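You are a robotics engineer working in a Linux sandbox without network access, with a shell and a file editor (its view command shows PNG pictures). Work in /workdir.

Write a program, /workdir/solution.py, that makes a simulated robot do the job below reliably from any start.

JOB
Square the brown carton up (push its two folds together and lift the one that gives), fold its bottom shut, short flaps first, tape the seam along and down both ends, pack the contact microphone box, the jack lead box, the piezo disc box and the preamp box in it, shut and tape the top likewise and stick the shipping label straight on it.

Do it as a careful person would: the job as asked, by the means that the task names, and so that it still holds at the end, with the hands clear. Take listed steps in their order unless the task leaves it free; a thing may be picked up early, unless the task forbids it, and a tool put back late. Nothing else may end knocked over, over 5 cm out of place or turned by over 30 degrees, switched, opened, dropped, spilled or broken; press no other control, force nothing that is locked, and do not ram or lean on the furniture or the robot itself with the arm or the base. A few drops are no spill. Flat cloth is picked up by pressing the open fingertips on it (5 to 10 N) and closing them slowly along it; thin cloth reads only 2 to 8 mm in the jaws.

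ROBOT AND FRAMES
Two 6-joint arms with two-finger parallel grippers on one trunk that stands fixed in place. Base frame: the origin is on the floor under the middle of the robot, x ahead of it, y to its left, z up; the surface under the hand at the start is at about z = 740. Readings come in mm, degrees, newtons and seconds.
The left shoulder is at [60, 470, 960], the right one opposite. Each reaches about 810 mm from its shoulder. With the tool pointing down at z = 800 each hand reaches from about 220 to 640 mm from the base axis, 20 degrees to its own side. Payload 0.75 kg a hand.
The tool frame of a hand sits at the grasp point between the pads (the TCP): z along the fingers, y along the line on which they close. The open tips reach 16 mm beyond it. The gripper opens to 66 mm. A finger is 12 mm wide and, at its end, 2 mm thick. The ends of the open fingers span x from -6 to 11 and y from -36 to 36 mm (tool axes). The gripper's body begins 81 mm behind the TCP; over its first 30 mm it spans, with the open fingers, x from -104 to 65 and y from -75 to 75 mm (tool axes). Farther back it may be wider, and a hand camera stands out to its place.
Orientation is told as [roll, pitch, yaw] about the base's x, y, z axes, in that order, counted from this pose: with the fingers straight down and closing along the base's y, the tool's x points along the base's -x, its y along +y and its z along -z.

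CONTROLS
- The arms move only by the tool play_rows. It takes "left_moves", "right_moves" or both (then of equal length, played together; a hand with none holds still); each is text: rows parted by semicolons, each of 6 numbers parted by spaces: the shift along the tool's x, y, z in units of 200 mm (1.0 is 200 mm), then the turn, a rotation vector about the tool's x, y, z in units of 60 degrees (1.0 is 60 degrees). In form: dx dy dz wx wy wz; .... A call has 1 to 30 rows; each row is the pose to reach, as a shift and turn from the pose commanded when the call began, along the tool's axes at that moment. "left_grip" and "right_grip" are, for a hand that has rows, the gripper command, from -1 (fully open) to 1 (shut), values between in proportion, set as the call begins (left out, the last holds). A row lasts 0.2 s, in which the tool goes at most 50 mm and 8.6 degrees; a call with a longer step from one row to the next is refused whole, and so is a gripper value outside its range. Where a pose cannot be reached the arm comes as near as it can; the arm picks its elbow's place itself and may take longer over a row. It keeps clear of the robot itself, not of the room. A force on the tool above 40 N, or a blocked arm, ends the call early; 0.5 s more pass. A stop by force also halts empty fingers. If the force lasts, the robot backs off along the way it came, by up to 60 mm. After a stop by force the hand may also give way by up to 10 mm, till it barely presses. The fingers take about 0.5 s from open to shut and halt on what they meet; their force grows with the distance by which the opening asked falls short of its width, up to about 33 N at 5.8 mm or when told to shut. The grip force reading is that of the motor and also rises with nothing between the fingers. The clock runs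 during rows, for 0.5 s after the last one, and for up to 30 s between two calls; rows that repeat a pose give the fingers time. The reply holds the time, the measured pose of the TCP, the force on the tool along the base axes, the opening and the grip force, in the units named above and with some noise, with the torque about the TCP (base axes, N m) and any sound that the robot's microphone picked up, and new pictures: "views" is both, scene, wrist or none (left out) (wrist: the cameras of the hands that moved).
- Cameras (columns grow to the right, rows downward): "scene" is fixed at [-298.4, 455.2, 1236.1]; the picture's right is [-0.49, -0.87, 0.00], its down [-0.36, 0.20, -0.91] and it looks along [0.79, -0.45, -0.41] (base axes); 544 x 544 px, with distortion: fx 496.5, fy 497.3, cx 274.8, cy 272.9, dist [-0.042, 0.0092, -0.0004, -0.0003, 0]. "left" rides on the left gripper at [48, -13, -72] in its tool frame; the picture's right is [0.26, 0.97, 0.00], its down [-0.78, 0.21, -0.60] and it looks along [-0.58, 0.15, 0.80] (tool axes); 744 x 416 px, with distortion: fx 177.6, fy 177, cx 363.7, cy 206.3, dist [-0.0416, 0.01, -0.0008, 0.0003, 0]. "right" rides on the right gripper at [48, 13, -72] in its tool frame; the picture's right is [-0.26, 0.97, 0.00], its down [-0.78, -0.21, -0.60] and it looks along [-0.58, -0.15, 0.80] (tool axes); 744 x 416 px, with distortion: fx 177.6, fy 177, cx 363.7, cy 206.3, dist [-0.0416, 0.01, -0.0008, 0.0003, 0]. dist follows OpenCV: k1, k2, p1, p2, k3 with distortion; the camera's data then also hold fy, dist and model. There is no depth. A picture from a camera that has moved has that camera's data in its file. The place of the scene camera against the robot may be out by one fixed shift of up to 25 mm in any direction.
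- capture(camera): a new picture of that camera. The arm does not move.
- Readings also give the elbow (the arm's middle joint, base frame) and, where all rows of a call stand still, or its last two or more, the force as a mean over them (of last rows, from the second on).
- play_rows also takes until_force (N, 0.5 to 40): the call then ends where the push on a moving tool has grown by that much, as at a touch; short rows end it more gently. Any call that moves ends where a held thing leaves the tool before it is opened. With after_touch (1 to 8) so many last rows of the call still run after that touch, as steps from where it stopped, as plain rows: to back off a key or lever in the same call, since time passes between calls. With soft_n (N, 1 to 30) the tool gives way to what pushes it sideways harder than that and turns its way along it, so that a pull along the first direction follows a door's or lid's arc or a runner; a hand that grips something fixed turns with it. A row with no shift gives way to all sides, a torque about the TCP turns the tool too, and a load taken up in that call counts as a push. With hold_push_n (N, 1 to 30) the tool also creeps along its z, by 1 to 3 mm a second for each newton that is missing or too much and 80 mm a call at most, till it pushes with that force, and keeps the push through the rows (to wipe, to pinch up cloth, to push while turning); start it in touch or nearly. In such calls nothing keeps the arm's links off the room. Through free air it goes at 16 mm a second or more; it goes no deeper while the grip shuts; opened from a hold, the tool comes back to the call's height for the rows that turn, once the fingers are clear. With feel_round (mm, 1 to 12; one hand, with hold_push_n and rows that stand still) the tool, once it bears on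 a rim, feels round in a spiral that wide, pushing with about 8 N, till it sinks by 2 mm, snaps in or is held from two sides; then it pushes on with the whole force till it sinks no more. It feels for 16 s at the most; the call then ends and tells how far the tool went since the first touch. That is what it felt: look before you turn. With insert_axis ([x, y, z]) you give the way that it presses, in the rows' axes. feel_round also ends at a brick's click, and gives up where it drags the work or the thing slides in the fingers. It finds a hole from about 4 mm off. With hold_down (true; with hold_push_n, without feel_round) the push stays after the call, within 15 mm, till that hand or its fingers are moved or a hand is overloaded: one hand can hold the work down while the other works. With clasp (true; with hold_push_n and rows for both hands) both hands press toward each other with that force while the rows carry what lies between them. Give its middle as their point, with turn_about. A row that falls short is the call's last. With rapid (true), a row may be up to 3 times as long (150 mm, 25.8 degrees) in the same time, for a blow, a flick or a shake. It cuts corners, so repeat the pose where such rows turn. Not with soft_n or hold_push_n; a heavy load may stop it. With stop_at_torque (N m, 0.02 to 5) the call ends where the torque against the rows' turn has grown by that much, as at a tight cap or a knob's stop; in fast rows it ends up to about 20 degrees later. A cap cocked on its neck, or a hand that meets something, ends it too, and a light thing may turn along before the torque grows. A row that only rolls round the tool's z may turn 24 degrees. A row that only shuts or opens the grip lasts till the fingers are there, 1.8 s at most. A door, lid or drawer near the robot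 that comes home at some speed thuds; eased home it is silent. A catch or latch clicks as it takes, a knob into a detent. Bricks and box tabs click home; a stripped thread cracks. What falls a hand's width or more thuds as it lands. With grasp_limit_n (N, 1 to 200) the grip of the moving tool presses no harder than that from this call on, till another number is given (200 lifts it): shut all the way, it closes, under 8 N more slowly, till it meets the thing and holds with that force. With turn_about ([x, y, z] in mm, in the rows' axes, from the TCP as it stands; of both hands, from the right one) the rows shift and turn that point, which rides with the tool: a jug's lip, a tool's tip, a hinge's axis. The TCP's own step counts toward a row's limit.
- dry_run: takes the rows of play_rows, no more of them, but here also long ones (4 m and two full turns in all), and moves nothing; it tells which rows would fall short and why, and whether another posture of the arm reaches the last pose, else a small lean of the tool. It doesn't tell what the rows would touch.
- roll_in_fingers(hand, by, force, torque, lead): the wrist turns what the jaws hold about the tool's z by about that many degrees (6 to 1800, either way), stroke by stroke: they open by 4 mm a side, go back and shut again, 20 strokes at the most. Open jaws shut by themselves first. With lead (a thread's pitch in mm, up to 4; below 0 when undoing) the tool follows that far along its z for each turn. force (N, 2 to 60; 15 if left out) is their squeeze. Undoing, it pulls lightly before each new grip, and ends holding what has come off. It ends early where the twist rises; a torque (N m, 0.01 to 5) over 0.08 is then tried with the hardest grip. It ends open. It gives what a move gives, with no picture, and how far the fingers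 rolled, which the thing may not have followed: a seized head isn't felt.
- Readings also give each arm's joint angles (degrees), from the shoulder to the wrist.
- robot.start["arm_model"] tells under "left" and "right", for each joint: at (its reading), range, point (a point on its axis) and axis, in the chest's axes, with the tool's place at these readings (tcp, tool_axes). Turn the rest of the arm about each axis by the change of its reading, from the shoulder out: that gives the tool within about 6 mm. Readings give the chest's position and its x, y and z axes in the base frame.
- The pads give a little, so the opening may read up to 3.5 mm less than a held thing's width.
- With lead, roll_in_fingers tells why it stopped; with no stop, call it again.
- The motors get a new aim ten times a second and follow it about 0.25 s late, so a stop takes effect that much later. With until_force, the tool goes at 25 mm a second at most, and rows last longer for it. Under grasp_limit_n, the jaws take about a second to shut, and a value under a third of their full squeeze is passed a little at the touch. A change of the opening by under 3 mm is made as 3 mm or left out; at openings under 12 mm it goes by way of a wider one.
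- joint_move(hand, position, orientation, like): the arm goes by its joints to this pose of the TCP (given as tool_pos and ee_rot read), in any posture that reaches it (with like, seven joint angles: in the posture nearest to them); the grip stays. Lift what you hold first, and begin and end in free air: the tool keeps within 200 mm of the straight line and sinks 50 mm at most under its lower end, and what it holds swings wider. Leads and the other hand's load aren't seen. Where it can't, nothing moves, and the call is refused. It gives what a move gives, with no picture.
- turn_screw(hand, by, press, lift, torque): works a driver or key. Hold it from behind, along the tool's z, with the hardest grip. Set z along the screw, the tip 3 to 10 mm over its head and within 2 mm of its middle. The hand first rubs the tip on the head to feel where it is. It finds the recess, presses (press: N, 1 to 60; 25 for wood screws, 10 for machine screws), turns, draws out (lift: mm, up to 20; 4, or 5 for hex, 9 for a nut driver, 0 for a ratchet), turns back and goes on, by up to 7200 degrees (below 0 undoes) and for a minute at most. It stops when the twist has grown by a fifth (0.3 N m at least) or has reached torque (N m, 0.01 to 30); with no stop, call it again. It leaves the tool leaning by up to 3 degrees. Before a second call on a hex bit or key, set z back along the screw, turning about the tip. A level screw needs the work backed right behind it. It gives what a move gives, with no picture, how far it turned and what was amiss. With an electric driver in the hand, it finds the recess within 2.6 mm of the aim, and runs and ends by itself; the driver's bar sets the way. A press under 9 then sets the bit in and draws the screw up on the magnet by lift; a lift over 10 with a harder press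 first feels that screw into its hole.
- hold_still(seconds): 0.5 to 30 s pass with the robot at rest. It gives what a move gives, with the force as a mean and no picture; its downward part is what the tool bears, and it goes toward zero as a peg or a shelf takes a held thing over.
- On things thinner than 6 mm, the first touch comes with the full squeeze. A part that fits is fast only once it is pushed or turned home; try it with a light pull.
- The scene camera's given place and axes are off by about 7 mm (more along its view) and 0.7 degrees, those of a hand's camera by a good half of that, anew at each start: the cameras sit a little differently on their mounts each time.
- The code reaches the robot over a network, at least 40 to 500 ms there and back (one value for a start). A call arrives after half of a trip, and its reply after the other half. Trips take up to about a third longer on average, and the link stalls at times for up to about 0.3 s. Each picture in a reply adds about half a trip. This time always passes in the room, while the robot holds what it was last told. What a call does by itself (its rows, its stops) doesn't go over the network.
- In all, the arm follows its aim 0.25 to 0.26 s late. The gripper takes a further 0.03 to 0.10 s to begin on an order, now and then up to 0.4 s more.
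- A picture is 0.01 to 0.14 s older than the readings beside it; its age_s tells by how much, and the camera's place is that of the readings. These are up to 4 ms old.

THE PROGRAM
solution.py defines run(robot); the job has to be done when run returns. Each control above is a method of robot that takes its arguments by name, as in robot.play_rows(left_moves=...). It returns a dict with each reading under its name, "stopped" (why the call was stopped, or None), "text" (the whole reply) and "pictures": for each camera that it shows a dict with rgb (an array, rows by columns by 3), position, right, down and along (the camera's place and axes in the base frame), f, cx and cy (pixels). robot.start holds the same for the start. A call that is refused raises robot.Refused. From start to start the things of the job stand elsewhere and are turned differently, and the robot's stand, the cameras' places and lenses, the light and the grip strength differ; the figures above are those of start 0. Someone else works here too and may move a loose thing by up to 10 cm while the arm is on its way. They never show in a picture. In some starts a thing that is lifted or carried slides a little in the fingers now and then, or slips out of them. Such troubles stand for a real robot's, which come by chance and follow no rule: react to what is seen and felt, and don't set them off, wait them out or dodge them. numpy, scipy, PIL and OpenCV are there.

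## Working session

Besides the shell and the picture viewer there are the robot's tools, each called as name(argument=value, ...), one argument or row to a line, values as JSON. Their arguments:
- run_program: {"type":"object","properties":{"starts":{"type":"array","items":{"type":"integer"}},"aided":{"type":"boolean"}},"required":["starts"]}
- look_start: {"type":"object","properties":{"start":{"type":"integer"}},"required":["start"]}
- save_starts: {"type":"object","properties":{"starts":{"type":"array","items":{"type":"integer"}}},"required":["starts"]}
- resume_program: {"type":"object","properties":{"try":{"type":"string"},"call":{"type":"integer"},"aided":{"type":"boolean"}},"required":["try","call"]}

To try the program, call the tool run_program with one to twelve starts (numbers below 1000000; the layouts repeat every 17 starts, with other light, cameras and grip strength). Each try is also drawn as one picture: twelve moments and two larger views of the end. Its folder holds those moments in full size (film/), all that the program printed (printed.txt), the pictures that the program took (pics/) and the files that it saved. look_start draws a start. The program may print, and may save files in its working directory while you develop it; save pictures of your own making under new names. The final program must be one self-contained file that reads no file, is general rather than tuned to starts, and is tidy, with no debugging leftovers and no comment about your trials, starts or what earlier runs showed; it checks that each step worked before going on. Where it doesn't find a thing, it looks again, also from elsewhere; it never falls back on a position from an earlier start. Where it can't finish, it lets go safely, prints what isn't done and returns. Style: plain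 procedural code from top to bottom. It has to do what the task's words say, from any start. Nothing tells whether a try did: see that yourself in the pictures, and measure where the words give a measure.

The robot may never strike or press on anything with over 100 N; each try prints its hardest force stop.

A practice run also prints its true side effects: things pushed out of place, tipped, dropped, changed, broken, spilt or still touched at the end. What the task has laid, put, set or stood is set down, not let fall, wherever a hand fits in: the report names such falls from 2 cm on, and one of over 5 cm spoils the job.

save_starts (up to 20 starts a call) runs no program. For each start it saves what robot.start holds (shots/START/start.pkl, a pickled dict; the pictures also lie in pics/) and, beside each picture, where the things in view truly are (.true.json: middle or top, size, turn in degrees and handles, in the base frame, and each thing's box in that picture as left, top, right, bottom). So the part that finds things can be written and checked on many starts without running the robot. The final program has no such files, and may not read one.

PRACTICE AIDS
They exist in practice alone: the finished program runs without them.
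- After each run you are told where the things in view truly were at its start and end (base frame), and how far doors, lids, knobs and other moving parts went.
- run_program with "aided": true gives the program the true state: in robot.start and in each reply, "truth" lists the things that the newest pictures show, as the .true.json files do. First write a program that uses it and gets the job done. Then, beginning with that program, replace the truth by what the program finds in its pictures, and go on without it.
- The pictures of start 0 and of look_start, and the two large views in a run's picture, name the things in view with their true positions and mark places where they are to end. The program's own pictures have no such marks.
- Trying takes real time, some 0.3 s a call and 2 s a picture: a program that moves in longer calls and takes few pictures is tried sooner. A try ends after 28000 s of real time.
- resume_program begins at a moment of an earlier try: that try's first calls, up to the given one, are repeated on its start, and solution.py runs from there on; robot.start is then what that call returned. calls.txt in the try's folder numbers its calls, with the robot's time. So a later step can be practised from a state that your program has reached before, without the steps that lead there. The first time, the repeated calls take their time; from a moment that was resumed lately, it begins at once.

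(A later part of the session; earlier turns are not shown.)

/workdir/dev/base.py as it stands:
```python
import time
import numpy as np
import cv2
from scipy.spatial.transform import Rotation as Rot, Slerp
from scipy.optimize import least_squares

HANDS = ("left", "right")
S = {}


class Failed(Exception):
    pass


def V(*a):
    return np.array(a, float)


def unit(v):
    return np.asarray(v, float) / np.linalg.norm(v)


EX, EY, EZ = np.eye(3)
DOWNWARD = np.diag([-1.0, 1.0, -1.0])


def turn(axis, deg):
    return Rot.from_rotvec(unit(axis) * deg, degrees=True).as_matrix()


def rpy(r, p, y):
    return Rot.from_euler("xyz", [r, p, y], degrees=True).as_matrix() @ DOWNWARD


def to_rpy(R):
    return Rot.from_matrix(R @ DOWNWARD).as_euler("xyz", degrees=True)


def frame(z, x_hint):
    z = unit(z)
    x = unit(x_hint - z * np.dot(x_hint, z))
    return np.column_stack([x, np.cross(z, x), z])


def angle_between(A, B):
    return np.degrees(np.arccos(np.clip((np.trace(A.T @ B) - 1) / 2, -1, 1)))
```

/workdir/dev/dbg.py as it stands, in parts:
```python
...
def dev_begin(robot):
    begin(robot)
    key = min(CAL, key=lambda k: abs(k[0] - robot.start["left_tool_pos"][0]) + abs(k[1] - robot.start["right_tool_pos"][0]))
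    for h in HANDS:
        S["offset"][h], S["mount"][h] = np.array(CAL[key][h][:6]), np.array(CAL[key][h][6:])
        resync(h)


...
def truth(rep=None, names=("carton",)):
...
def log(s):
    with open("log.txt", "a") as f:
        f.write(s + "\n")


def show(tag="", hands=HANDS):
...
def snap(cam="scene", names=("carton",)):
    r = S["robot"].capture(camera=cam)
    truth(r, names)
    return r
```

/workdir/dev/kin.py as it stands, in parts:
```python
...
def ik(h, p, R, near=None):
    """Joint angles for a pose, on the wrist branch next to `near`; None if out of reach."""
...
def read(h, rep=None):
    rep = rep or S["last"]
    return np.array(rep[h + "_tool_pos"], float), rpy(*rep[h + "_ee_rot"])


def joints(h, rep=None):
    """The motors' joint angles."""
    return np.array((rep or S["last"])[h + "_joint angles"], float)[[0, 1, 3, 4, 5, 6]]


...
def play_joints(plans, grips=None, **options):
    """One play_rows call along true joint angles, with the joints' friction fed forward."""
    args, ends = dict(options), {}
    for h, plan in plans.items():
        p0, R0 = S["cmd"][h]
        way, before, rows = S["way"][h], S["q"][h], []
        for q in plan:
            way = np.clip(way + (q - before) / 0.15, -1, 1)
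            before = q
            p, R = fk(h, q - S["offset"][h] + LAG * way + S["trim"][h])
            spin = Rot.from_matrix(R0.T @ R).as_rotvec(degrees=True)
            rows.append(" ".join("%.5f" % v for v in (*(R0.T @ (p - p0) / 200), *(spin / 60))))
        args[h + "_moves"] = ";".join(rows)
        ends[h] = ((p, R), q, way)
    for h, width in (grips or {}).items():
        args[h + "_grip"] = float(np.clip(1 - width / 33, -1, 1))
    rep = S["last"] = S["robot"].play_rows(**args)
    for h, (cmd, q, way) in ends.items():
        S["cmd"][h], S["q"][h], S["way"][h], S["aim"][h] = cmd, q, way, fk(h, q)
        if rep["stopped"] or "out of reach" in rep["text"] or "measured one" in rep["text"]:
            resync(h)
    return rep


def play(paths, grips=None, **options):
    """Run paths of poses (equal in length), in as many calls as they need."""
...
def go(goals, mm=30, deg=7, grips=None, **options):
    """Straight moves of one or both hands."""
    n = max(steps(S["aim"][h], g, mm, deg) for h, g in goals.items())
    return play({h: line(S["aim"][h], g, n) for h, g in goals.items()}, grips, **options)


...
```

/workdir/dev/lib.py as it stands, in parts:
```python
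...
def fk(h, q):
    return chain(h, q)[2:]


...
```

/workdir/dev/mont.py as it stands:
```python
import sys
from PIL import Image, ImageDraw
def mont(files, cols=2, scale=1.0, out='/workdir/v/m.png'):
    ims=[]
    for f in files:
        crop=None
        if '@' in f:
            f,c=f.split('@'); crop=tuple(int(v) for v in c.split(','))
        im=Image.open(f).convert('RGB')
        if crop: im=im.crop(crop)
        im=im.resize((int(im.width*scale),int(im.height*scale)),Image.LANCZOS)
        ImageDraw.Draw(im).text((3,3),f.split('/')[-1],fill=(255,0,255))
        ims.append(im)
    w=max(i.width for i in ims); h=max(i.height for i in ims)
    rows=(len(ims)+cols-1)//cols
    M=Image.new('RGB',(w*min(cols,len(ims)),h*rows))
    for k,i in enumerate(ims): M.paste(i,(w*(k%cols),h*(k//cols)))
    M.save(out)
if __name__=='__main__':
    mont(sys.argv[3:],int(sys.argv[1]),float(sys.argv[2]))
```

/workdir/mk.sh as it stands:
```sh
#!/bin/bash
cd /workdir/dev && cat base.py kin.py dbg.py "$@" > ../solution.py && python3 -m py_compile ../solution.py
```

```bash
cd /workdir; cat > l.sh <<'EOF'
#!/bin/bash
d=$(ls -td /workdir/runs/*/ | head -1); echo $d; cat $d/log.txt
EOF
chmod +x l.sh; ./l.sh
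```

```text
/workdir/runs/007_start3/
above t=3.3  | l [427,204,829] off [2,0,-1] F [-6,4,2] w 33.1 | r [415,-186,829] off [0,0,-1] F [1,1,3] w 33.1
settled t=6.9  | l [424,204,827] off [-1,0,-3] F [4,-3,-1] w 33.1 | r [415,-186,828] off [0,0,-2] F [3,2,0] w 33.1
down t=8.7  | l [421,207,772] off [-4,3,2] F [0,0,3] w 33.1 | r [414,-167,789] off [-1,19,19] F [-3,3,14] w 33.1
settled t=12.3  | l [425,203,770] off [0,-1,0] F [-6,3,3] w 33.1 | r [412,-191,764] off [-3,-5,-6] F [1,1,-5] w 33.1
z764 t=13.3  | l [425,204,764] off [0,0,0] F [-5,2,3] w 33.1 | r [412,-189,764] off [-3,-3,0] F [-2,-2,0] w 33.1
z760 t=14.3  | l [425,204,761] off [0,0,1] F [-4,2,3] w 33.1 | r [413,-188,764] off [-2,-2,4] F [-3,-4,2] w 33.1
z757 t=15.3  | l [425,204,758] off [0,0,1] F [-5,3,4] w 33.1 | r [415,-187,764] off [0,-1,7] F [-6,-4,3] w 33.1
z754 t=16.3  | l [425,204,755] off [0,0,1] F [-4,2,3] w 33.1 | r [415,-187,761] off [0,-1,7] F [-6,-4,4] w 33.1
z751 t=17.3  | l [426,204,756] off [1,0,5] F [-8,5,11] w 33.6 | r [415,-186,758] off [0,0,7] F [-6,-4,3] w 33.1
up t=18.3  | l [423,206,756] off [-2,2,-4] F [2,-2,-6] w 33.1 | r [418,-186,765] off [3,0,5] F [6,5,-5] w 33.1
in10 t=20.2  | l [431,193,762] off [6,-1,3] F [-6,4,2] w 33.1 | r [417,-173,769] off [2,3,10] F [-7,-6,2] w 33.1
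[[-0.3, 0.2, -1.1, -0.4, 0.6, 0.4], [0.3, -1.2, -0.2, -0.7, 0.6, 0.5]]
in20 t=21.6  | l [432,187,761] off [7,3,2] F [-7,7,5] w 33.1 | r [419,-165,769] off [4,1,10] F [-8,-7,3] w 33.1
[[-0.7, 0.1, -0.9, -0.5, 0.7, 0.2], [-0.0, -1.1, -0.5, -0.9, 0.9, 0.5]]
in30 t=23.0  | l [433,177,762] off [8,3,3] F [-6,6,4] w 33.1 | r [417,-154,770] off [2,2,11] F [-7,-5,1] w 33.1
[[-0.8, 0.1, -0.9, -0.4, 0.4, 0.3], [0.2, -1.2, -0.4, -0.9, 0.8, 0.6]]
in40 t=24.4  | l [434,169,763] off [9,5,4] F [-6,6,4] w 33.1 | r [419,-145,770] off [4,1,11] F [-7,-7,2] w 33.1
[[-1.0, -0.1, -0.7, -0.5, 0.4, 0.0], [-0.1, -1.2, -0.4, -0.9, 0.8, 0.4]]
   truth: Kb=0 Kt=0 Kw=178 brown carton [426, 69, 742] yaw -90.0 tilt 0 lb=0 lt=0 lw=2 rb=-0 rt=-0 rw=2
   truth: Kb=0 Kt=0 Kw=178 brown carton [426, 69, 742] yaw -90.0 tilt 0 lb=0 lt=0 lw=2 rb=-0 rt=-0 rw=2
a20 t=27.7  | l [433,167,762] off [8,3,3] F [-5,5,6] w 33.1 | r [416,-136,809] off [1,3,6] F [7,6,-5] w 33.1
   truth: Kb=0 Kt=0 Kw=178 brown carton [426, 67, 742] yaw -90.0 tilt 0 lb=0 lt=0 lw=2 rb=-0 rt=-0 rw=2
a50 t=30.3  | l [433,167,763] off [8,3,4] F [-4,5,5] w 33.1 | r [412,-99,869] off [-3,1,5] F [0,1,-6] w 33.1
   truth: Kb=0 Kw=178 brown carton [426, 66, 742] yaw -90.0 tilt 0 fb=0 ft=0 lb=0 lt=0 lw=2 rb=-0 rw=2
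a90 t=32.9  | l [433,167,762] off [8,3,3] F [-4,4,5] w 33.1 | r [413,-16,911] off [-2,3,12] F [-6,-7,2] w 33.1
   truth: Kb=0 Kw=178 brown carton [426, 66, 742] yaw -90.0 tilt 0 fb=0 ft=0 lb=0 lt=0 lw=2 rw=2
off t=34.4  | l [433,167,762] off [8,3,3] F [-4,5,5] w 33.1 | r [413,-100,946] off [-2,-1,7] F [9,6,-3] w 33.1
   truth: Kb=0 Kw=178 brown carton [426, 66, 742] yaw -90.0 tilt 0 fb=0 ft=0 lb=0 lt=0 lw=2 rw=2
   truth: Kb=0 Kw=178 brown carton [426, 66, 742] yaw -90.0 tilt 0 fb=0 ft=0 lb=0 lt=0 lw=2 rw=2
```

```bash
cd /workdir/runs/007_start3/pics; f=($(ls *_right.png)); g=($(ls *_left.png)); python3 ../../../dev/mont.py 2 1 ${f[1]} ${g[1]} ${f[2]} ${g[2]}
```

```text
(no output)
```

View /workdir/v/m.png

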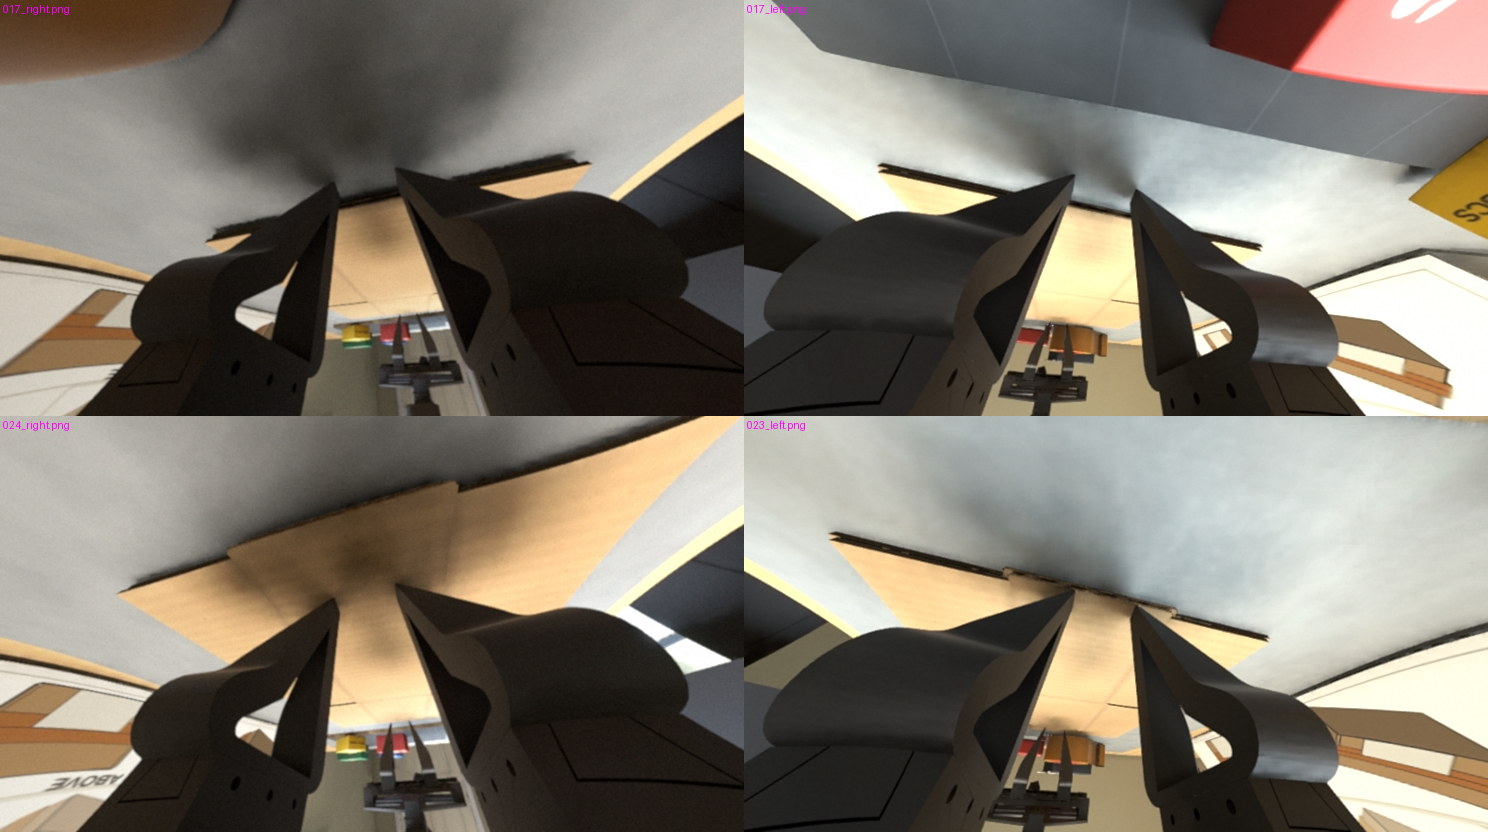

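```bash
cd /workdir && python3 - <<'EOF'
s=open('dev/kin.py').read()
s=s.replace('''    for h, (cmd, q, way) in ends.items():
''','''    for h, (cmd, q, way) in ends.items():
        servo_log(h, plans[h], cmd, way, rep)
''')
open('dev/kin.py','w').write(s)
s=open('dev/dbg.py').read()
s+='''

def servo_log(h, plan, cmd, way, rep):
    import json
    qc = ik(h, *cmd, joints(h, rep))
    with open("servo.jsonl", "a") as f:
        f.write(json.dumps(dict(h=h, t=rep["time_s"], n=len(plan), q0=S["q"][h].tolist(), q1=plan[-1].tolist(), qp=(plan[-2] if len(plan) > 1 else S["q"][h]).tolist(), qc=None if qc is None else qc.tolist(), qm=joints(h, rep).tolist(), way=way.tolist(), F=rep[h + "_ft_force"], M=rep[h + "_wrist_torque"], stop=rep["stopped"])) + "\\n")
'''
open('dev/dbg.py','w').write(s)
EOF
cat > dev/e3.py <<'EOF'
def run(robot):
    dev_begin(robot)
    X, YL = 475, 190
    XR = 448
    RL = frame(V(0, -0.15, -1), V(0, 1, 0))
    RR = frame(V(0, 0.3, -1), V(0, -1, 0))
    def tip(p, R): return (p - 16 * R[:, 2], R)
    YR = YL - 360
    go({"left": tip(V(X, YL + 16, 820), RL), "right": tip(V(XR, YR - 18, 820), RR)}, grips={"left": 40, "right": 20}); show("above")
    go({"left": tip(V(X, YL + 16, 755), RL), "right": tip(V(XR, YR - 18, 755), RR)}, mm=15); show("down")
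    go({"left": tip(V(X, YL + 16, 738), RL), "right": tip(V(XR, YR - 18, 738), RR)}, mm=5); show("table")
    for d in (12, 22, 32):
        go({"left": tip(V(X, YL + 16 - d, 738), RL), "right": tip(V(XR, YR - 18 + d, 738), RR)}, mm=4); show("in%d" % d)
    snap("left"); snap("right")
    hy = YL - 210
    def at(a):
        a = np.radians(a)
        Rr = frame(V(0, 0.3 + 0.5 * a, -1), V(0, -1, 0))
        r = 140
        return tip(V(XR, hy - r * np.cos(a), 738 + r * np.sin(a)), Rr)
    for a0, a1 in [(0, 20), (20, 50), (50, 90)]:
        play({"right": [at(a) for a in np.linspace(a0, a1, 9)[1:]]}, views="both"); show("a%d" % a1); truth()
    p, R = S["aim"]["right"]
    go({"right": (p + V(0, -80, 40), R)}, views="both"); show("off"); truth()
    robot.hold_still(seconds=5); snap()
EOF
./mk.sh e3.py
```

```text
(no output)
```

run_program(
  starts=[2],
  aided=true,
)

```text
start 2: the program ran to its end; ended at 24 s after 14 calls; force stops 0; side effects: none; picture: runs/008_start2/film.png
truly, at the start (base frame, mm): contact microphone box middle [626.0, 345.0, 767.0], turned 122.0 degrees; brown carton inside top [432.0, 85.0, 818.0], turned -90.0 degrees; jack lead box middle [378.0, 418.0, 765.0], turned 158.0 degrees; piezo disc box middle [503.0, 290.0, 763.0], turned -22.0 degrees; preamp box middle [370.0, 242.0, 762.0], turned 78.0 degrees; shipping label middle [504.0, -426.0, 815.0], turned -98.0 degrees; brown carton back bottom flap middle [388.0, -65.0, 751.0], turned to 0.0 degrees (shut 90.0, open 0.0); brown carton front bottom flap middle [388.0, 85.0, 742.0], turned to 0.0 degrees (shut 90.0, open 0.0); brown carton left bottom flap middle [392.0, 115.0, 748.0], turned to 0.0 degrees (shut 90.0, open 0.0); order board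 middle [503.0, 354.0, 744.0], turned -93.0 degrees; brown carton back wall middle [475.0, -65.0, 751.0], turned to 178.0 degrees (shut 90.0, open 0.0); brown carton left wall middle [475.0, 115.0, 748.0], turned to 2.0 degrees (shut 90.0, open 0.0); brown carton left top flap middle [557.0, 115.0, 748.0], turned to 0.0 degrees (shut 90.0, open 0.0); brown carton back top flap middle [561.0, -65.0, 751.0], turned to 0.0 degrees (shut 90.0, open 0.0); brown carton front top flap middle [561.0, 85.0, 742.0], turned to 0.0 degrees (shut 90.0, open 0.0); red tape gun middle [498.0, -258.0, 769.0], turned 6.0 degrees
truly, at the end (base frame, mm): brown carton middle [485.0, 87.0, 742.0], turned -86.0 degrees; contact microphone box middle [626.0, 345.0, 767.0], turned 122.0 degrees; brown carton inside top [443.0, 84.0, 819.0], turned -86.0 degrees; jack lead box middle [378.0, 418.0, 765.0], turned 158.0 degrees; piezo disc box middle [503.0, 290.0, 763.0], turned -22.0 degrees; preamp box middle [370.0, 242.0, 762.0], turned 78.0 degrees; shipping label middle [504.0, -426.0, 815.0], turned -98.0 degrees; brown carton left wall middle [483.0, 117.0, 748.0], turned to 2.0 degrees (shut 90.0, open 0.0); brown carton left top flap middle [565.0, 122.0, 748.0], turned to 0.2 degrees (shut 90.0, open 0.0); brown carton left bottom flap middle [401.0, 111.0, 748.0], turned to 0.2 degrees (shut 90.0, open 0.0); brown carton front top flap middle [571.0, 92.0, 742.0], turned to 0.1 degrees (shut 90.0, open 0.0); red tape gun middle [499.0, -260.0, 769.0], turned 5.0 degrees; brown carton front bottom flap middle [399.0, 81.0, 742.0], turned to -0.1 degrees (shut 90.0, open 0.0); order board middle [503.0, 354.0, 744.0], turned -93.0 degrees; brown carton right wall middle [497.0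, -93.0, 744.0], turned to 2.0 degrees (shut 90.0, open 0.0); brown carton right bottom flap middle [415.0, -99.0, 744.0], turned to 0.0 degrees (shut 90.0, open 0.0)
truly, parts that move: brown carton back bottom flap turns from 90 (shut) to 0 (open) degrees: 0 at the start, 0 to 0 on the way, 0 at the end; brown carton front bottom flap turns from 90 (shut) to 0 (open) degrees: 0 at the start, -0.1 to 0 on the way, -0.1 at the end; brown carton left bottom flap turns from 90 (shut) to 0 (open) degrees: 0 at the start, 0 to 0.2 on the way, 0.2 at the end; brown carton back wall turns from 90 (shut) to 0 (open) degrees: 178 at the start, 178 to 178 on the way, 178 at the end; brown carton left wall turns from 90 (shut) to 0 (open) degrees: 2 at the start, 2 to 2 on the way, 2 at the end; brown carton left top flap turns from 90 (shut) to 0 (open) degrees: 0 at the start, 0 to 0.2 on the way, 0.2 at the end; brown carton back top flap turns from 90 (shut) to 0 (open) degrees: 0 at the start, 0 to 0 on the way, 0 at the end; brown carton front top flap turns from 90 (shut) to 0 (open) degrees: 0 at the start, 0 to 0.1 on the way, 0.1 at the end
```

```bash
cd /workdir; ./l.sh; cd $(ls -td /workdir/runs/*/ | head -1)/pics; f=($(ls *_right.png)); python3 ../../../dev/mont.py 2 0.8 ${f[@]:1}
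```

```text
/workdir/runs/008_start2/
above t=3.5  | l [476,209,834] off [1,1,-1] F [-6,4,1] w 40.0 | r [449,-190,835] off [1,3,-1] F [-6,-4,2] w 19.7
down t=5.1  | l [476,210,769] off [1,1,-1] F [1,0,3] w 40.0 | r [446,-191,768] off [-2,2,-2] F [0,0,3] w 19.7
table t=6.5  | l [476,210,756] off [1,2,2] F [-4,3,10] w 39.4 | r [446,-186,757] off [-2,6,3] F [-6,-1,12] w 19.4
in12 t=7.9  | l [480,208,755] off [5,12,2] F [-12,10,10] w 39.4 | r [447,-183,756] off [-1,-2,2] F [-14,-11,14] w 18.6
in22 t=9.1  | l [485,202,756] off [10,16,2] F [-8,10,9] w 39.7 | r [451,-180,756] off [3,-9,3] F [-13,-13,15] w 18.6
in32 t=10.3  | l [487,197,755] off [12,20,1] F [-10,14,10] w 39.4 | r [455,-176,756] off [7,-16,3] F [-13,-15,14] w 18.9
   truth: Kb=0 Kt=0 Kw=178 brown carton [475, 88, 742] yaw -90.0 tilt 0 fb=0 ft=0 lb=0 lt=0 lw=2
   truth: Kb=0 Kw=178 brown carton [475, 88, 742] yaw -90.0 tilt 0 lb=0 lt=0 lw=2 rb=-0 rt=-0 rw=2
a20 t=12.8  | l [488,197,755] off [13,21,1] F [-5,11,12] w 39.2 | r [452,-175,790] off [4,-17,-10] F [8,-4,-5] w 19.7
   truth: Kb=0 Kw=178 brown carton [474, 89, 752] yaw -91.0 tilt 6 lb=0 lt=0 lw=2 rb=-0 rt=-0 rw=2
a50 t=15.1  | l [489,197,756] off [14,21,2] F [-4,11,12] w 39.4 | r [476,-165,850] off [28,-46,-8] F [-2,-22,1] w 20.0
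   truth: Kw=178 brown carton [482, 92, 770] yaw -87.0 tilt 16 ft=0 lb=0 lt=0 lw=2 rb=-0 rt=-0 rw=2
a90 t=16.6 stopped in row 4 (right hand): the arm was blocked (hand on something  | l [489,198,755] off [14,21,2] F [-2,2,3] w 40.0 | r [493,-162,868] off [0,0,0] F [4,0,0] w 19.7
   truth: Kb=0 Kw=178 brown carton [488, 93, 775] yaw -84.0 tilt 19 ft=0 lb=0 lt=0 lw=2 rb=-0 rt=-0 rw=2
off t=17.9  | l [488,198,755] off [13,21,2] F [-2,1,0] w 40.0 | r [491,-241,902] off [-2,1,-6] F [9,2,-3] w 19.7
   truth: brown carton [485, 87, 742] yaw -86.0 tilt 0 fb=-0 ft=0 lb=0 lt=0 lw=2 rb=0 rw=2
   truth: brown carton [485, 87, 742] yaw -86.0 tilt 0 fb=-0 ft=0 lb=0 lt=0 lw=2 rb=0 rw=2
```

View /workdir/v/m.png

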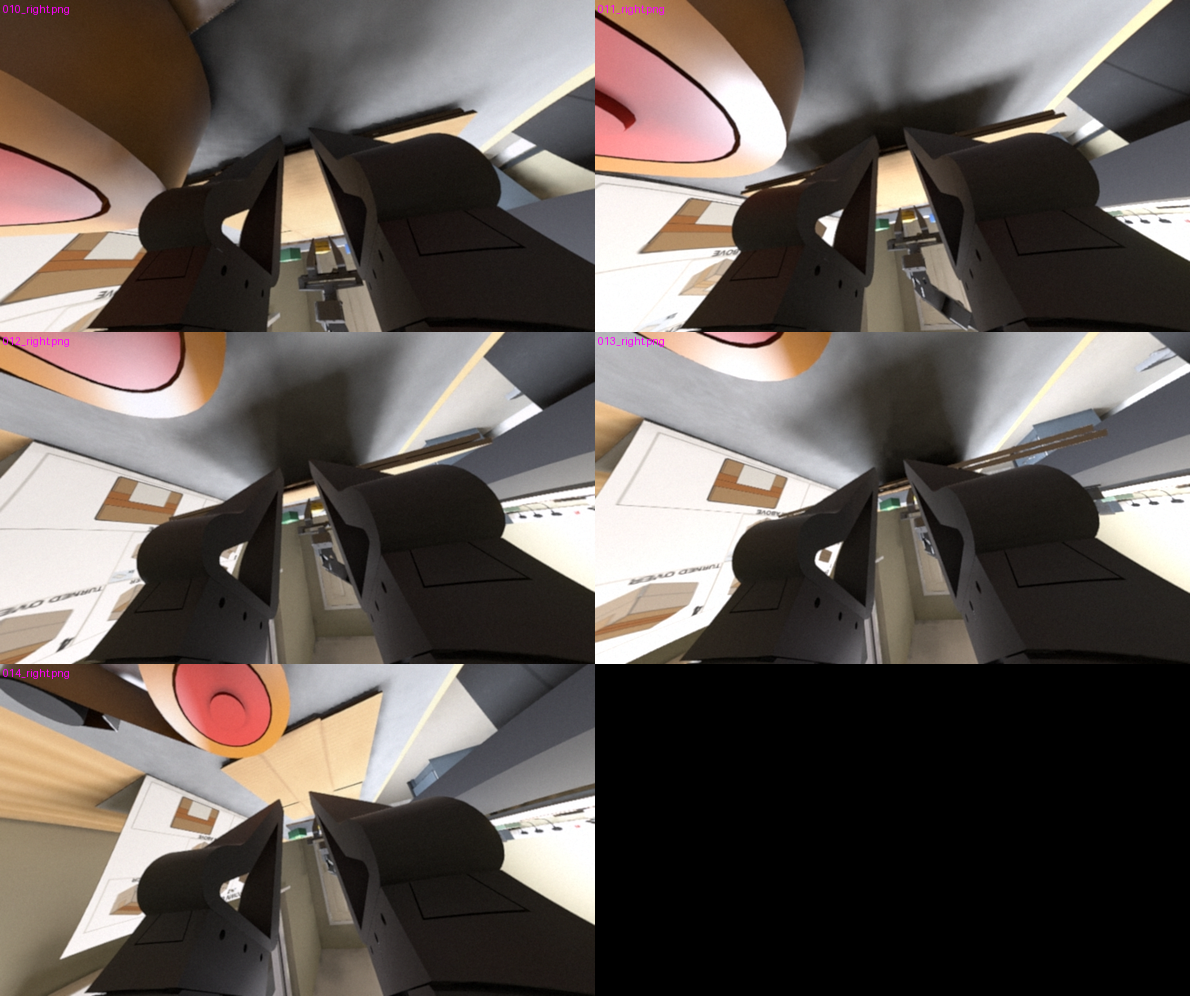

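```bash
cd /workdir/dev; cat > a7.py <<'EOF'
from lib import *
import json,sys
np.set_printoptions(precision=1,suppress=True,linewidth=200)
def jac(h,q):
    p,R=fk(h,q); J=np.zeros((6,6))
    for j in range(6):
        d=np.zeros(6); d[j]=.01; p2,R2=fk(h,q+d)
        J[:3,j]=(p2-p)/1000/np.radians(.01); J[3:,j]=Rot.from_matrix(R2@R.T).as_rotvec()/np.radians(.01)
    return J
if __name__=='__main__':
  for l in open(sys.argv[1]):
    d=json.loads(l)
    if d['qc'] is None: continue
    qm=V(*d['qm']); tau=jac(d['h'],qm).T@np.r_[d['F'],d['M']]
    print(d['h'][0],d['t'],'e',qm-V(*d['qc']),'tau',tau,'F',d['F'],'M',d['M'])
EOF
python3 a7.py ../runs/008_start2/servo.jsonl
```

```text
l 3.5 e [ 0.  -0.3  0.3 -0.3  0.3  0.3] tau [-0.4  0.7  2.4 -0.3  1.6 -0. ] F [-5.5, 4.4, 0.9] M [0.14, 0.19, -0.05]
r 3.5 e [ 0.1 -0.2  0.1  0.7  0.2 -0.3] tau [ 0.4  0.1  2.1 -0.3  1.3 -0.1] F [-6.4, -3.6, 1.5] M [-0.04, -0.08, 0.04]
l 5.1 e [-0.1 -0.2 -0.8 -0.3  0.7  0.4] tau [-0.2 -1.3 -0.9 -0.1 -0.1 -0.1] F [1.4, -0.3, 2.6] M [0.18, 0.15, -0.08]
r 5.1 e [ 0.1 -0.1 -0.6  0.8  0.7 -0.6] tau [-0.  -1.2 -0.5  0.   0.2 -0. ] F [0.0, -0.3, 2.9] M [-0.07, 0.2, 0.1]
l 6.5 e [-0.1 -0.7 -0.6 -0.4  1.   0.6] tau [-0.2 -3.8 -0.3 -0.2  1.  -0. ] F [-4.2, 3.1, 10.2] M [0.23, -0.01, -0.01]
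r 6.5 e [ 0.6 -0.8 -0.4  1.   0.7 -0.9] tau [ 1.5 -4.3 -0.4  0.1  1.1 -0.1] F [-6.4, -1.1, 11.5] M [-0.37, -0.14, 0.07]
l 7.9 e [-1.5 -0.7  0.4 -0.2  0.5  0.6] tau [-1.4 -2.   3.2 -0.4  2.6  0.2] F [-11.7, 10.1, 9.9] M [-0.02, -0.31, 0.25]
r 7.9 e [-0.6 -0.9  0.7  1.3  0.4 -0.7] tau [-0.8 -3.5  3.3 -0.4  2.6  0.1] F [-13.5, -11.4, 14.3] M [-0.12, -0.12, -0.2]
l 9.1 e [-2.1 -0.6  0.  -0.3  0.7  0.5] tau [-2.2 -2.1  2.1 -0.7  2.   0.1] F [-7.9, 9.7, 8.8] M [0.08, -0.21, 0.17]
r 9.1 e [-1.6 -1.   0.7  1.   0.7 -0.4] tau [-1.5 -4.   3.  -0.6  2.7  0.2] F [-12.8, -12.6, 15.4] M [-0.2, -0.01, -0.17]
l 10.3 e [-2.6 -0.5 -0.1 -0.5  0.8  0.5] tau [-3.3 -2.   3.1 -1.1  2.6  0.2] F [-9.9, 13.6, 9.8] M [0.02, -0.36, 0.23]
r 10.3 e [-2.3 -1.1  0.9  0.6  0.6 -0.3] tau [-2.6 -3.2  3.7 -0.9  2.7  0.2] F [-12.8, -15.3, 13.9] M [-0.17, -0.09, -0.22]
r 12.8 e [-1.8  1.5  0.  -0.3  0.  -0.4] tau [-3.5  1.4 -0.7 -0.9 -1.6 -0.2] F [7.5, -3.5, -4.6] M [-0.21, -0.19, 0.07]
r 15.1 e [-6.   1.   0.9 -1.9  0.4 -1.2] tau [-8.2  0.7  3.5 -2.9  0.2 -0.4] F [-2.2, -22.2, 1.4] M [-0.39, 0.13, 0.56]
r 16.6 e [-13.2  -5.1   8.8 -10.    2.3  -1.1] tau [-0.9 -0.4 -1.1  0.2 -0.6  0.1] F [3.6, 0.4, 0.4] M [0.09, 0.12, 0.03]
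r 17.9 e [ 0.3  1.2 -0.4  0.1 -0.1  0.8] tau [-1.3  0.9 -2.1  0.4 -2.   0.1] F [9.4, 2.4, -3.2] M [0.04, -0.15, -0.19]
```

```bash
cd /workdir/runs; python3 ../dev/mont.py 2 3 007_start3/pics/024_right.png@210,40,490,160 007_start3/pics/023_left.png@220,120,500,240 005_start3/pics/002_right.png@230,120,510,240 005_start3/pics/002_left.png@150,130,430,250
```

```text
(no output)
```

View /workdir/v/m.png

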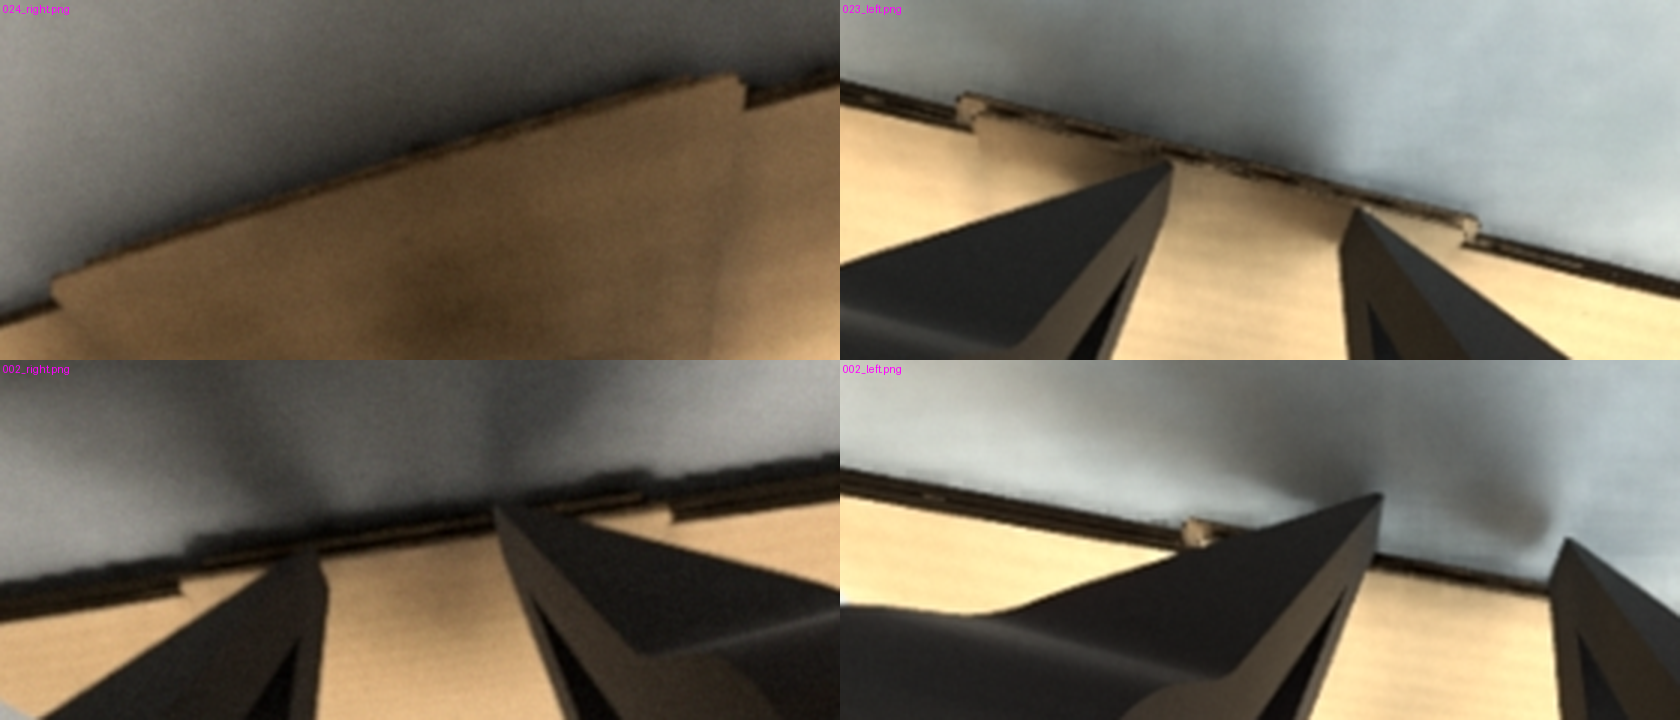

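```bash
cd /workdir && cat mk.sh l.sh && cat dev/base.py dev/kin.py
```

```text
#!/bin/bash
cd /workdir/dev && cat base.py kin.py dbg.py "$@" > ../solution.py && python3 -m py_compile ../solution.py
#!/bin/bash
d=$(ls -td /workdir/runs/*/ | head -1); echo $d; cat $d/log.txt
import time
import numpy as np
import cv2
from scipy.spatial.transform import Rotation as Rot, Slerp
from scipy.optimize import least_squares

HANDS = ("left", "right")
S = {}


class Failed(Exception):
    pass


def V(*a):
    return np.array(a, float)


def unit(v):
    return np.asarray(v, float) / np.linalg.norm(v)


EX, EY, EZ = np.eye(3)
DOWNWARD = np.diag([-1.0, 1.0, -1.0])


def turn(axis, deg):
    return Rot.from_rotvec(unit(axis) * deg, degrees=True).as_matrix()


def rpy(r, p, y):
    return Rot.from_euler("xyz", [r, p, y], degrees=True).as_matrix() @ DOWNWARD


def to_rpy(R):
    return Rot.from_matrix(R @ DOWNWARD).as_euler("xyz", degrees=True)


def frame(z, x_hint):
    z = unit(z)
    x = unit(x_hint - z * np.dot(x_hint, z))
    return np.column_stack([x, np.cross(z, x), z])


def angle_between(A, B):
    return np.degrees(np.arccos(np.clip((np.trace(A.T @ B) - 1) / 2, -1, 1)))


SHOULDER = {"left": V(60, 470, 960), "right": V(60, -470, 960)}
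MIRROR = {"left": -1.0, "right": 1.0}
UPPER, FORE, HAND, BEND = 305.9, 300.0, 199.8, np.radians(11.31)
LIMITS = np.array([[-170, 170], [-100, 68], [18, 174], [-170, 170], [-101, 122], [-169, 169]])
LAG = V(0.15, 0.55, 0.45, 0.3, 0.33, 0.3)


def rz(a):
    c, s = np.cos(a), np.sin(a)
    return np.array([[c, -s, 0], [s, c, 0], [0, 0, 1]])


def ry(a):
    c, s = np.cos(a), np.sin(a)
    return np.array([[c, 0, s], [0, 1, 0], [-s, 0, c]])


def chain(h, q):
    """Elbow, wrist, TCP and tool axes for six joint angles."""
    s, q = MIRROR[h], np.radians(q)
    A = rz(s * q[0])
    elbow = SHOULDER[h] + UPPER * A @ V(np.sin(q[1] + BEND), 0, np.cos(q[1] + BEND))
    B = A @ ry(q[1] + q[2])
    wrist = elbow + FORE * B[:, 2]
    R = B @ rz(s * q[3]) @ ry(q[4]) @ rz(s * q[5])
    return elbow, wrist, wrist + HAND * R[:, 2], R


def fk(h, q):
    return chain(h, q)[2:]


def ik(h, p, R, near=None):
    """Joint angles for a pose, on the wrist branch next to `near`; None if out of reach."""
    w = p - HAND * R[:, 2] - SHOULDER[h]
    c = (w @ w - UPPER ** 2 - FORE ** 2) / (2 * UPPER * FORE)
    if abs(c) > 1:
        return None
    yaw, e, s = np.arctan2(w[1], w[0]), np.arccos(c), MIRROR[h]
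    a = np.arctan2(np.hypot(w[0], w[1]), w[2]) - np.arctan2(FORE * np.sin(e), UPPER + FORE * np.cos(e))
    M = (rz(yaw) @ ry(a + e)).T @ R
    q = np.degrees([s * yaw, a - BEND, e + BEND, s * np.arctan2(M[1, 2], M[0, 2]),
                    np.arccos(np.clip(M[2, 2], -1, 1)), s * np.arctan2(M[2, 1], -M[2, 0])])
    if near is None:
        return q
    both = [q, q * V(1, 1, 1, 1, -1, 1) + V(0, 0, 0, 180, 0, 180)]
    both = [near + (b - near + 180) % 360 - 180 for b in both]
    return min(both, key=lambda b: np.abs(b - near).sum())


def allowed(q):
    return q is not None and bool(np.all(q > LIMITS[:, 0]) and np.all(q < LIMITS[:, 1]))


def read(h, rep=None):
    rep = rep or S["last"]
    return np.array(rep[h + "_tool_pos"], float), rpy(*rep[h + "_ee_rot"])


def joints(h, rep=None):
    """The motors' joint angles."""
    return np.array((rep or S["last"])[h + "_joint angles"], float)[[0, 1, 3, 4, 5, 6]]


def where(h, rep=None):
    """The tool's pose, corrected by the calibrated joint offsets."""
    return fk(h, joints(h, rep) + S["offset"][h])


def resync(h):
    """Take the measured pose as the commanded one, as the robot does after a stop."""
    S["cmd"][h] = read(h)
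    S["q"][h] = joints(h) + S["offset"][h]
    S["aim"][h] = where(h)
    S["way"][h] = np.zeros(6)
    S["trim"][h] = np.zeros(6)


def begin(robot):
    S.update(robot=robot, last=robot.start, cmd={}, aim={}, q={}, way={}, trim={})
    S["offset"] = {h: np.zeros(6) for h in HANDS}
    S["mount"] = {h: np.zeros(6) for h in HANDS}
    for h in HANDS:
        resync(h)


def line(a, b, n):
    turns = Slerp([0, 1], Rot.from_matrix([a[1], b[1]]))
    return [(a[0] + (b[0] - a[0]) * t, turns(t).as_matrix()) for t in np.arange(1, n + 1) / n]


def steps(a, b, mm, deg):
    return max(1, int(np.ceil(max(np.linalg.norm(b[0] - a[0]) / mm, angle_between(a[1], b[1]) / deg))))


def follow(h, path, q=None):
    """Joint angles along a path of poses; None if one of them cannot be reached."""
    q, out = S["q"][h] if q is None else q, []
    for p, R in path:
        q = ik(h, p, R, q)
        if not allowed(None if q is None else q - S["offset"][h]):
            return None
        out.append(q)
    return out


def play_joints(plans, grips=None, **options):
    """One play_rows call along true joint angles, with the joints' friction fed forward."""
    args, ends = dict(options), {}
    for h, plan in plans.items():
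        p0, R0 = S["cmd"][h]
        way, before, rows = S["way"][h], S["q"][h], []
        for q in plan:
            way = np.clip(way + (q - before) / 0.15, -1, 1)
            before = q
            p, R = fk(h, q - S["offset"][h] + LAG * way + S["trim"][h])
            spin = Rot.from_matrix(R0.T @ R).as_rotvec(degrees=True)
            rows.append(" ".join("%.5f" % v for v in (*(R0.T @ (p - p0) / 200), *(spin / 60))))
        args[h + "_moves"] = ";".join(rows)
        ends[h] = ((p, R), q, way)
    for h, width in (grips or {}).items():
        args[h + "_grip"] = float(np.clip(1 - width / 33, -1, 1))
    rep = S["last"] = S["robot"].play_rows(**args)
    for h, (cmd, q, way) in ends.items():
        servo_log(h, plans[h], cmd, way, rep)
        S["cmd"][h], S["q"][h], S["way"][h], S["aim"][h] = cmd, q, way, fk(h, q)
        if rep["stopped"] or "out of reach" in rep["text"] or "measured one" in rep["text"]:
            resync(h)
    return rep


def play(paths, grips=None, **options):
    """Run paths of poses (equal in length), in as many calls as they need."""
    plans = {h: follow(h, path) for h, path in paths.items()}
    for h, plan in plans.items():
        if plan is None:
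            raise Failed("the %s arm cannot reach %s" % (h, np.round(paths[h][-1][0])))
    n = len(next(iter(plans.values())))
    size = int(np.ceil(n / np.ceil(n / 22)))
    for i in range(0, n, size):
        part = {k: v for k, v in options.items() if k != "views" or i + size >= n}
        rep = play_joints({h: plan[i:i + size] for h, plan in plans.items()}, grips, **part)
        if rep["stopped"]:
            break
    return rep


def go(goals, mm=30, deg=7, grips=None, **options):
    """Straight moves of one or both hands."""
    n = max(steps(S["aim"][h], g, mm, deg) for h, g in goals.items())
    return play({h: line(S["aim"][h], g, n) for h, g in goals.items()}, grips, **options)


def grip(h, width, rows=3, **options):
    return play_joints({h: [S["q"][h]] * rows}, {h: width}, **options)


def settle(hands, within=1.5, tries=3):
    """In free air: trim the commands till the tools stand where they were aimed."""
    for _ in range(tries):
        off = [h for h in hands if np.linalg.norm(where(h)[0] - S["aim"][h][0]) > within
               or angle_between(where(h)[1], S["aim"][h][1]) > within * 0.7]
        if not off:
            break
        for h in off:
            error = S["q"][h] - S["offset"][h] - joints(h)
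            S["trim"][h] = S["trim"][h] + np.clip(error, -4, 4) * 0.9
        play_joints({h: [S["q"][h]] * 2 for h in off})
```

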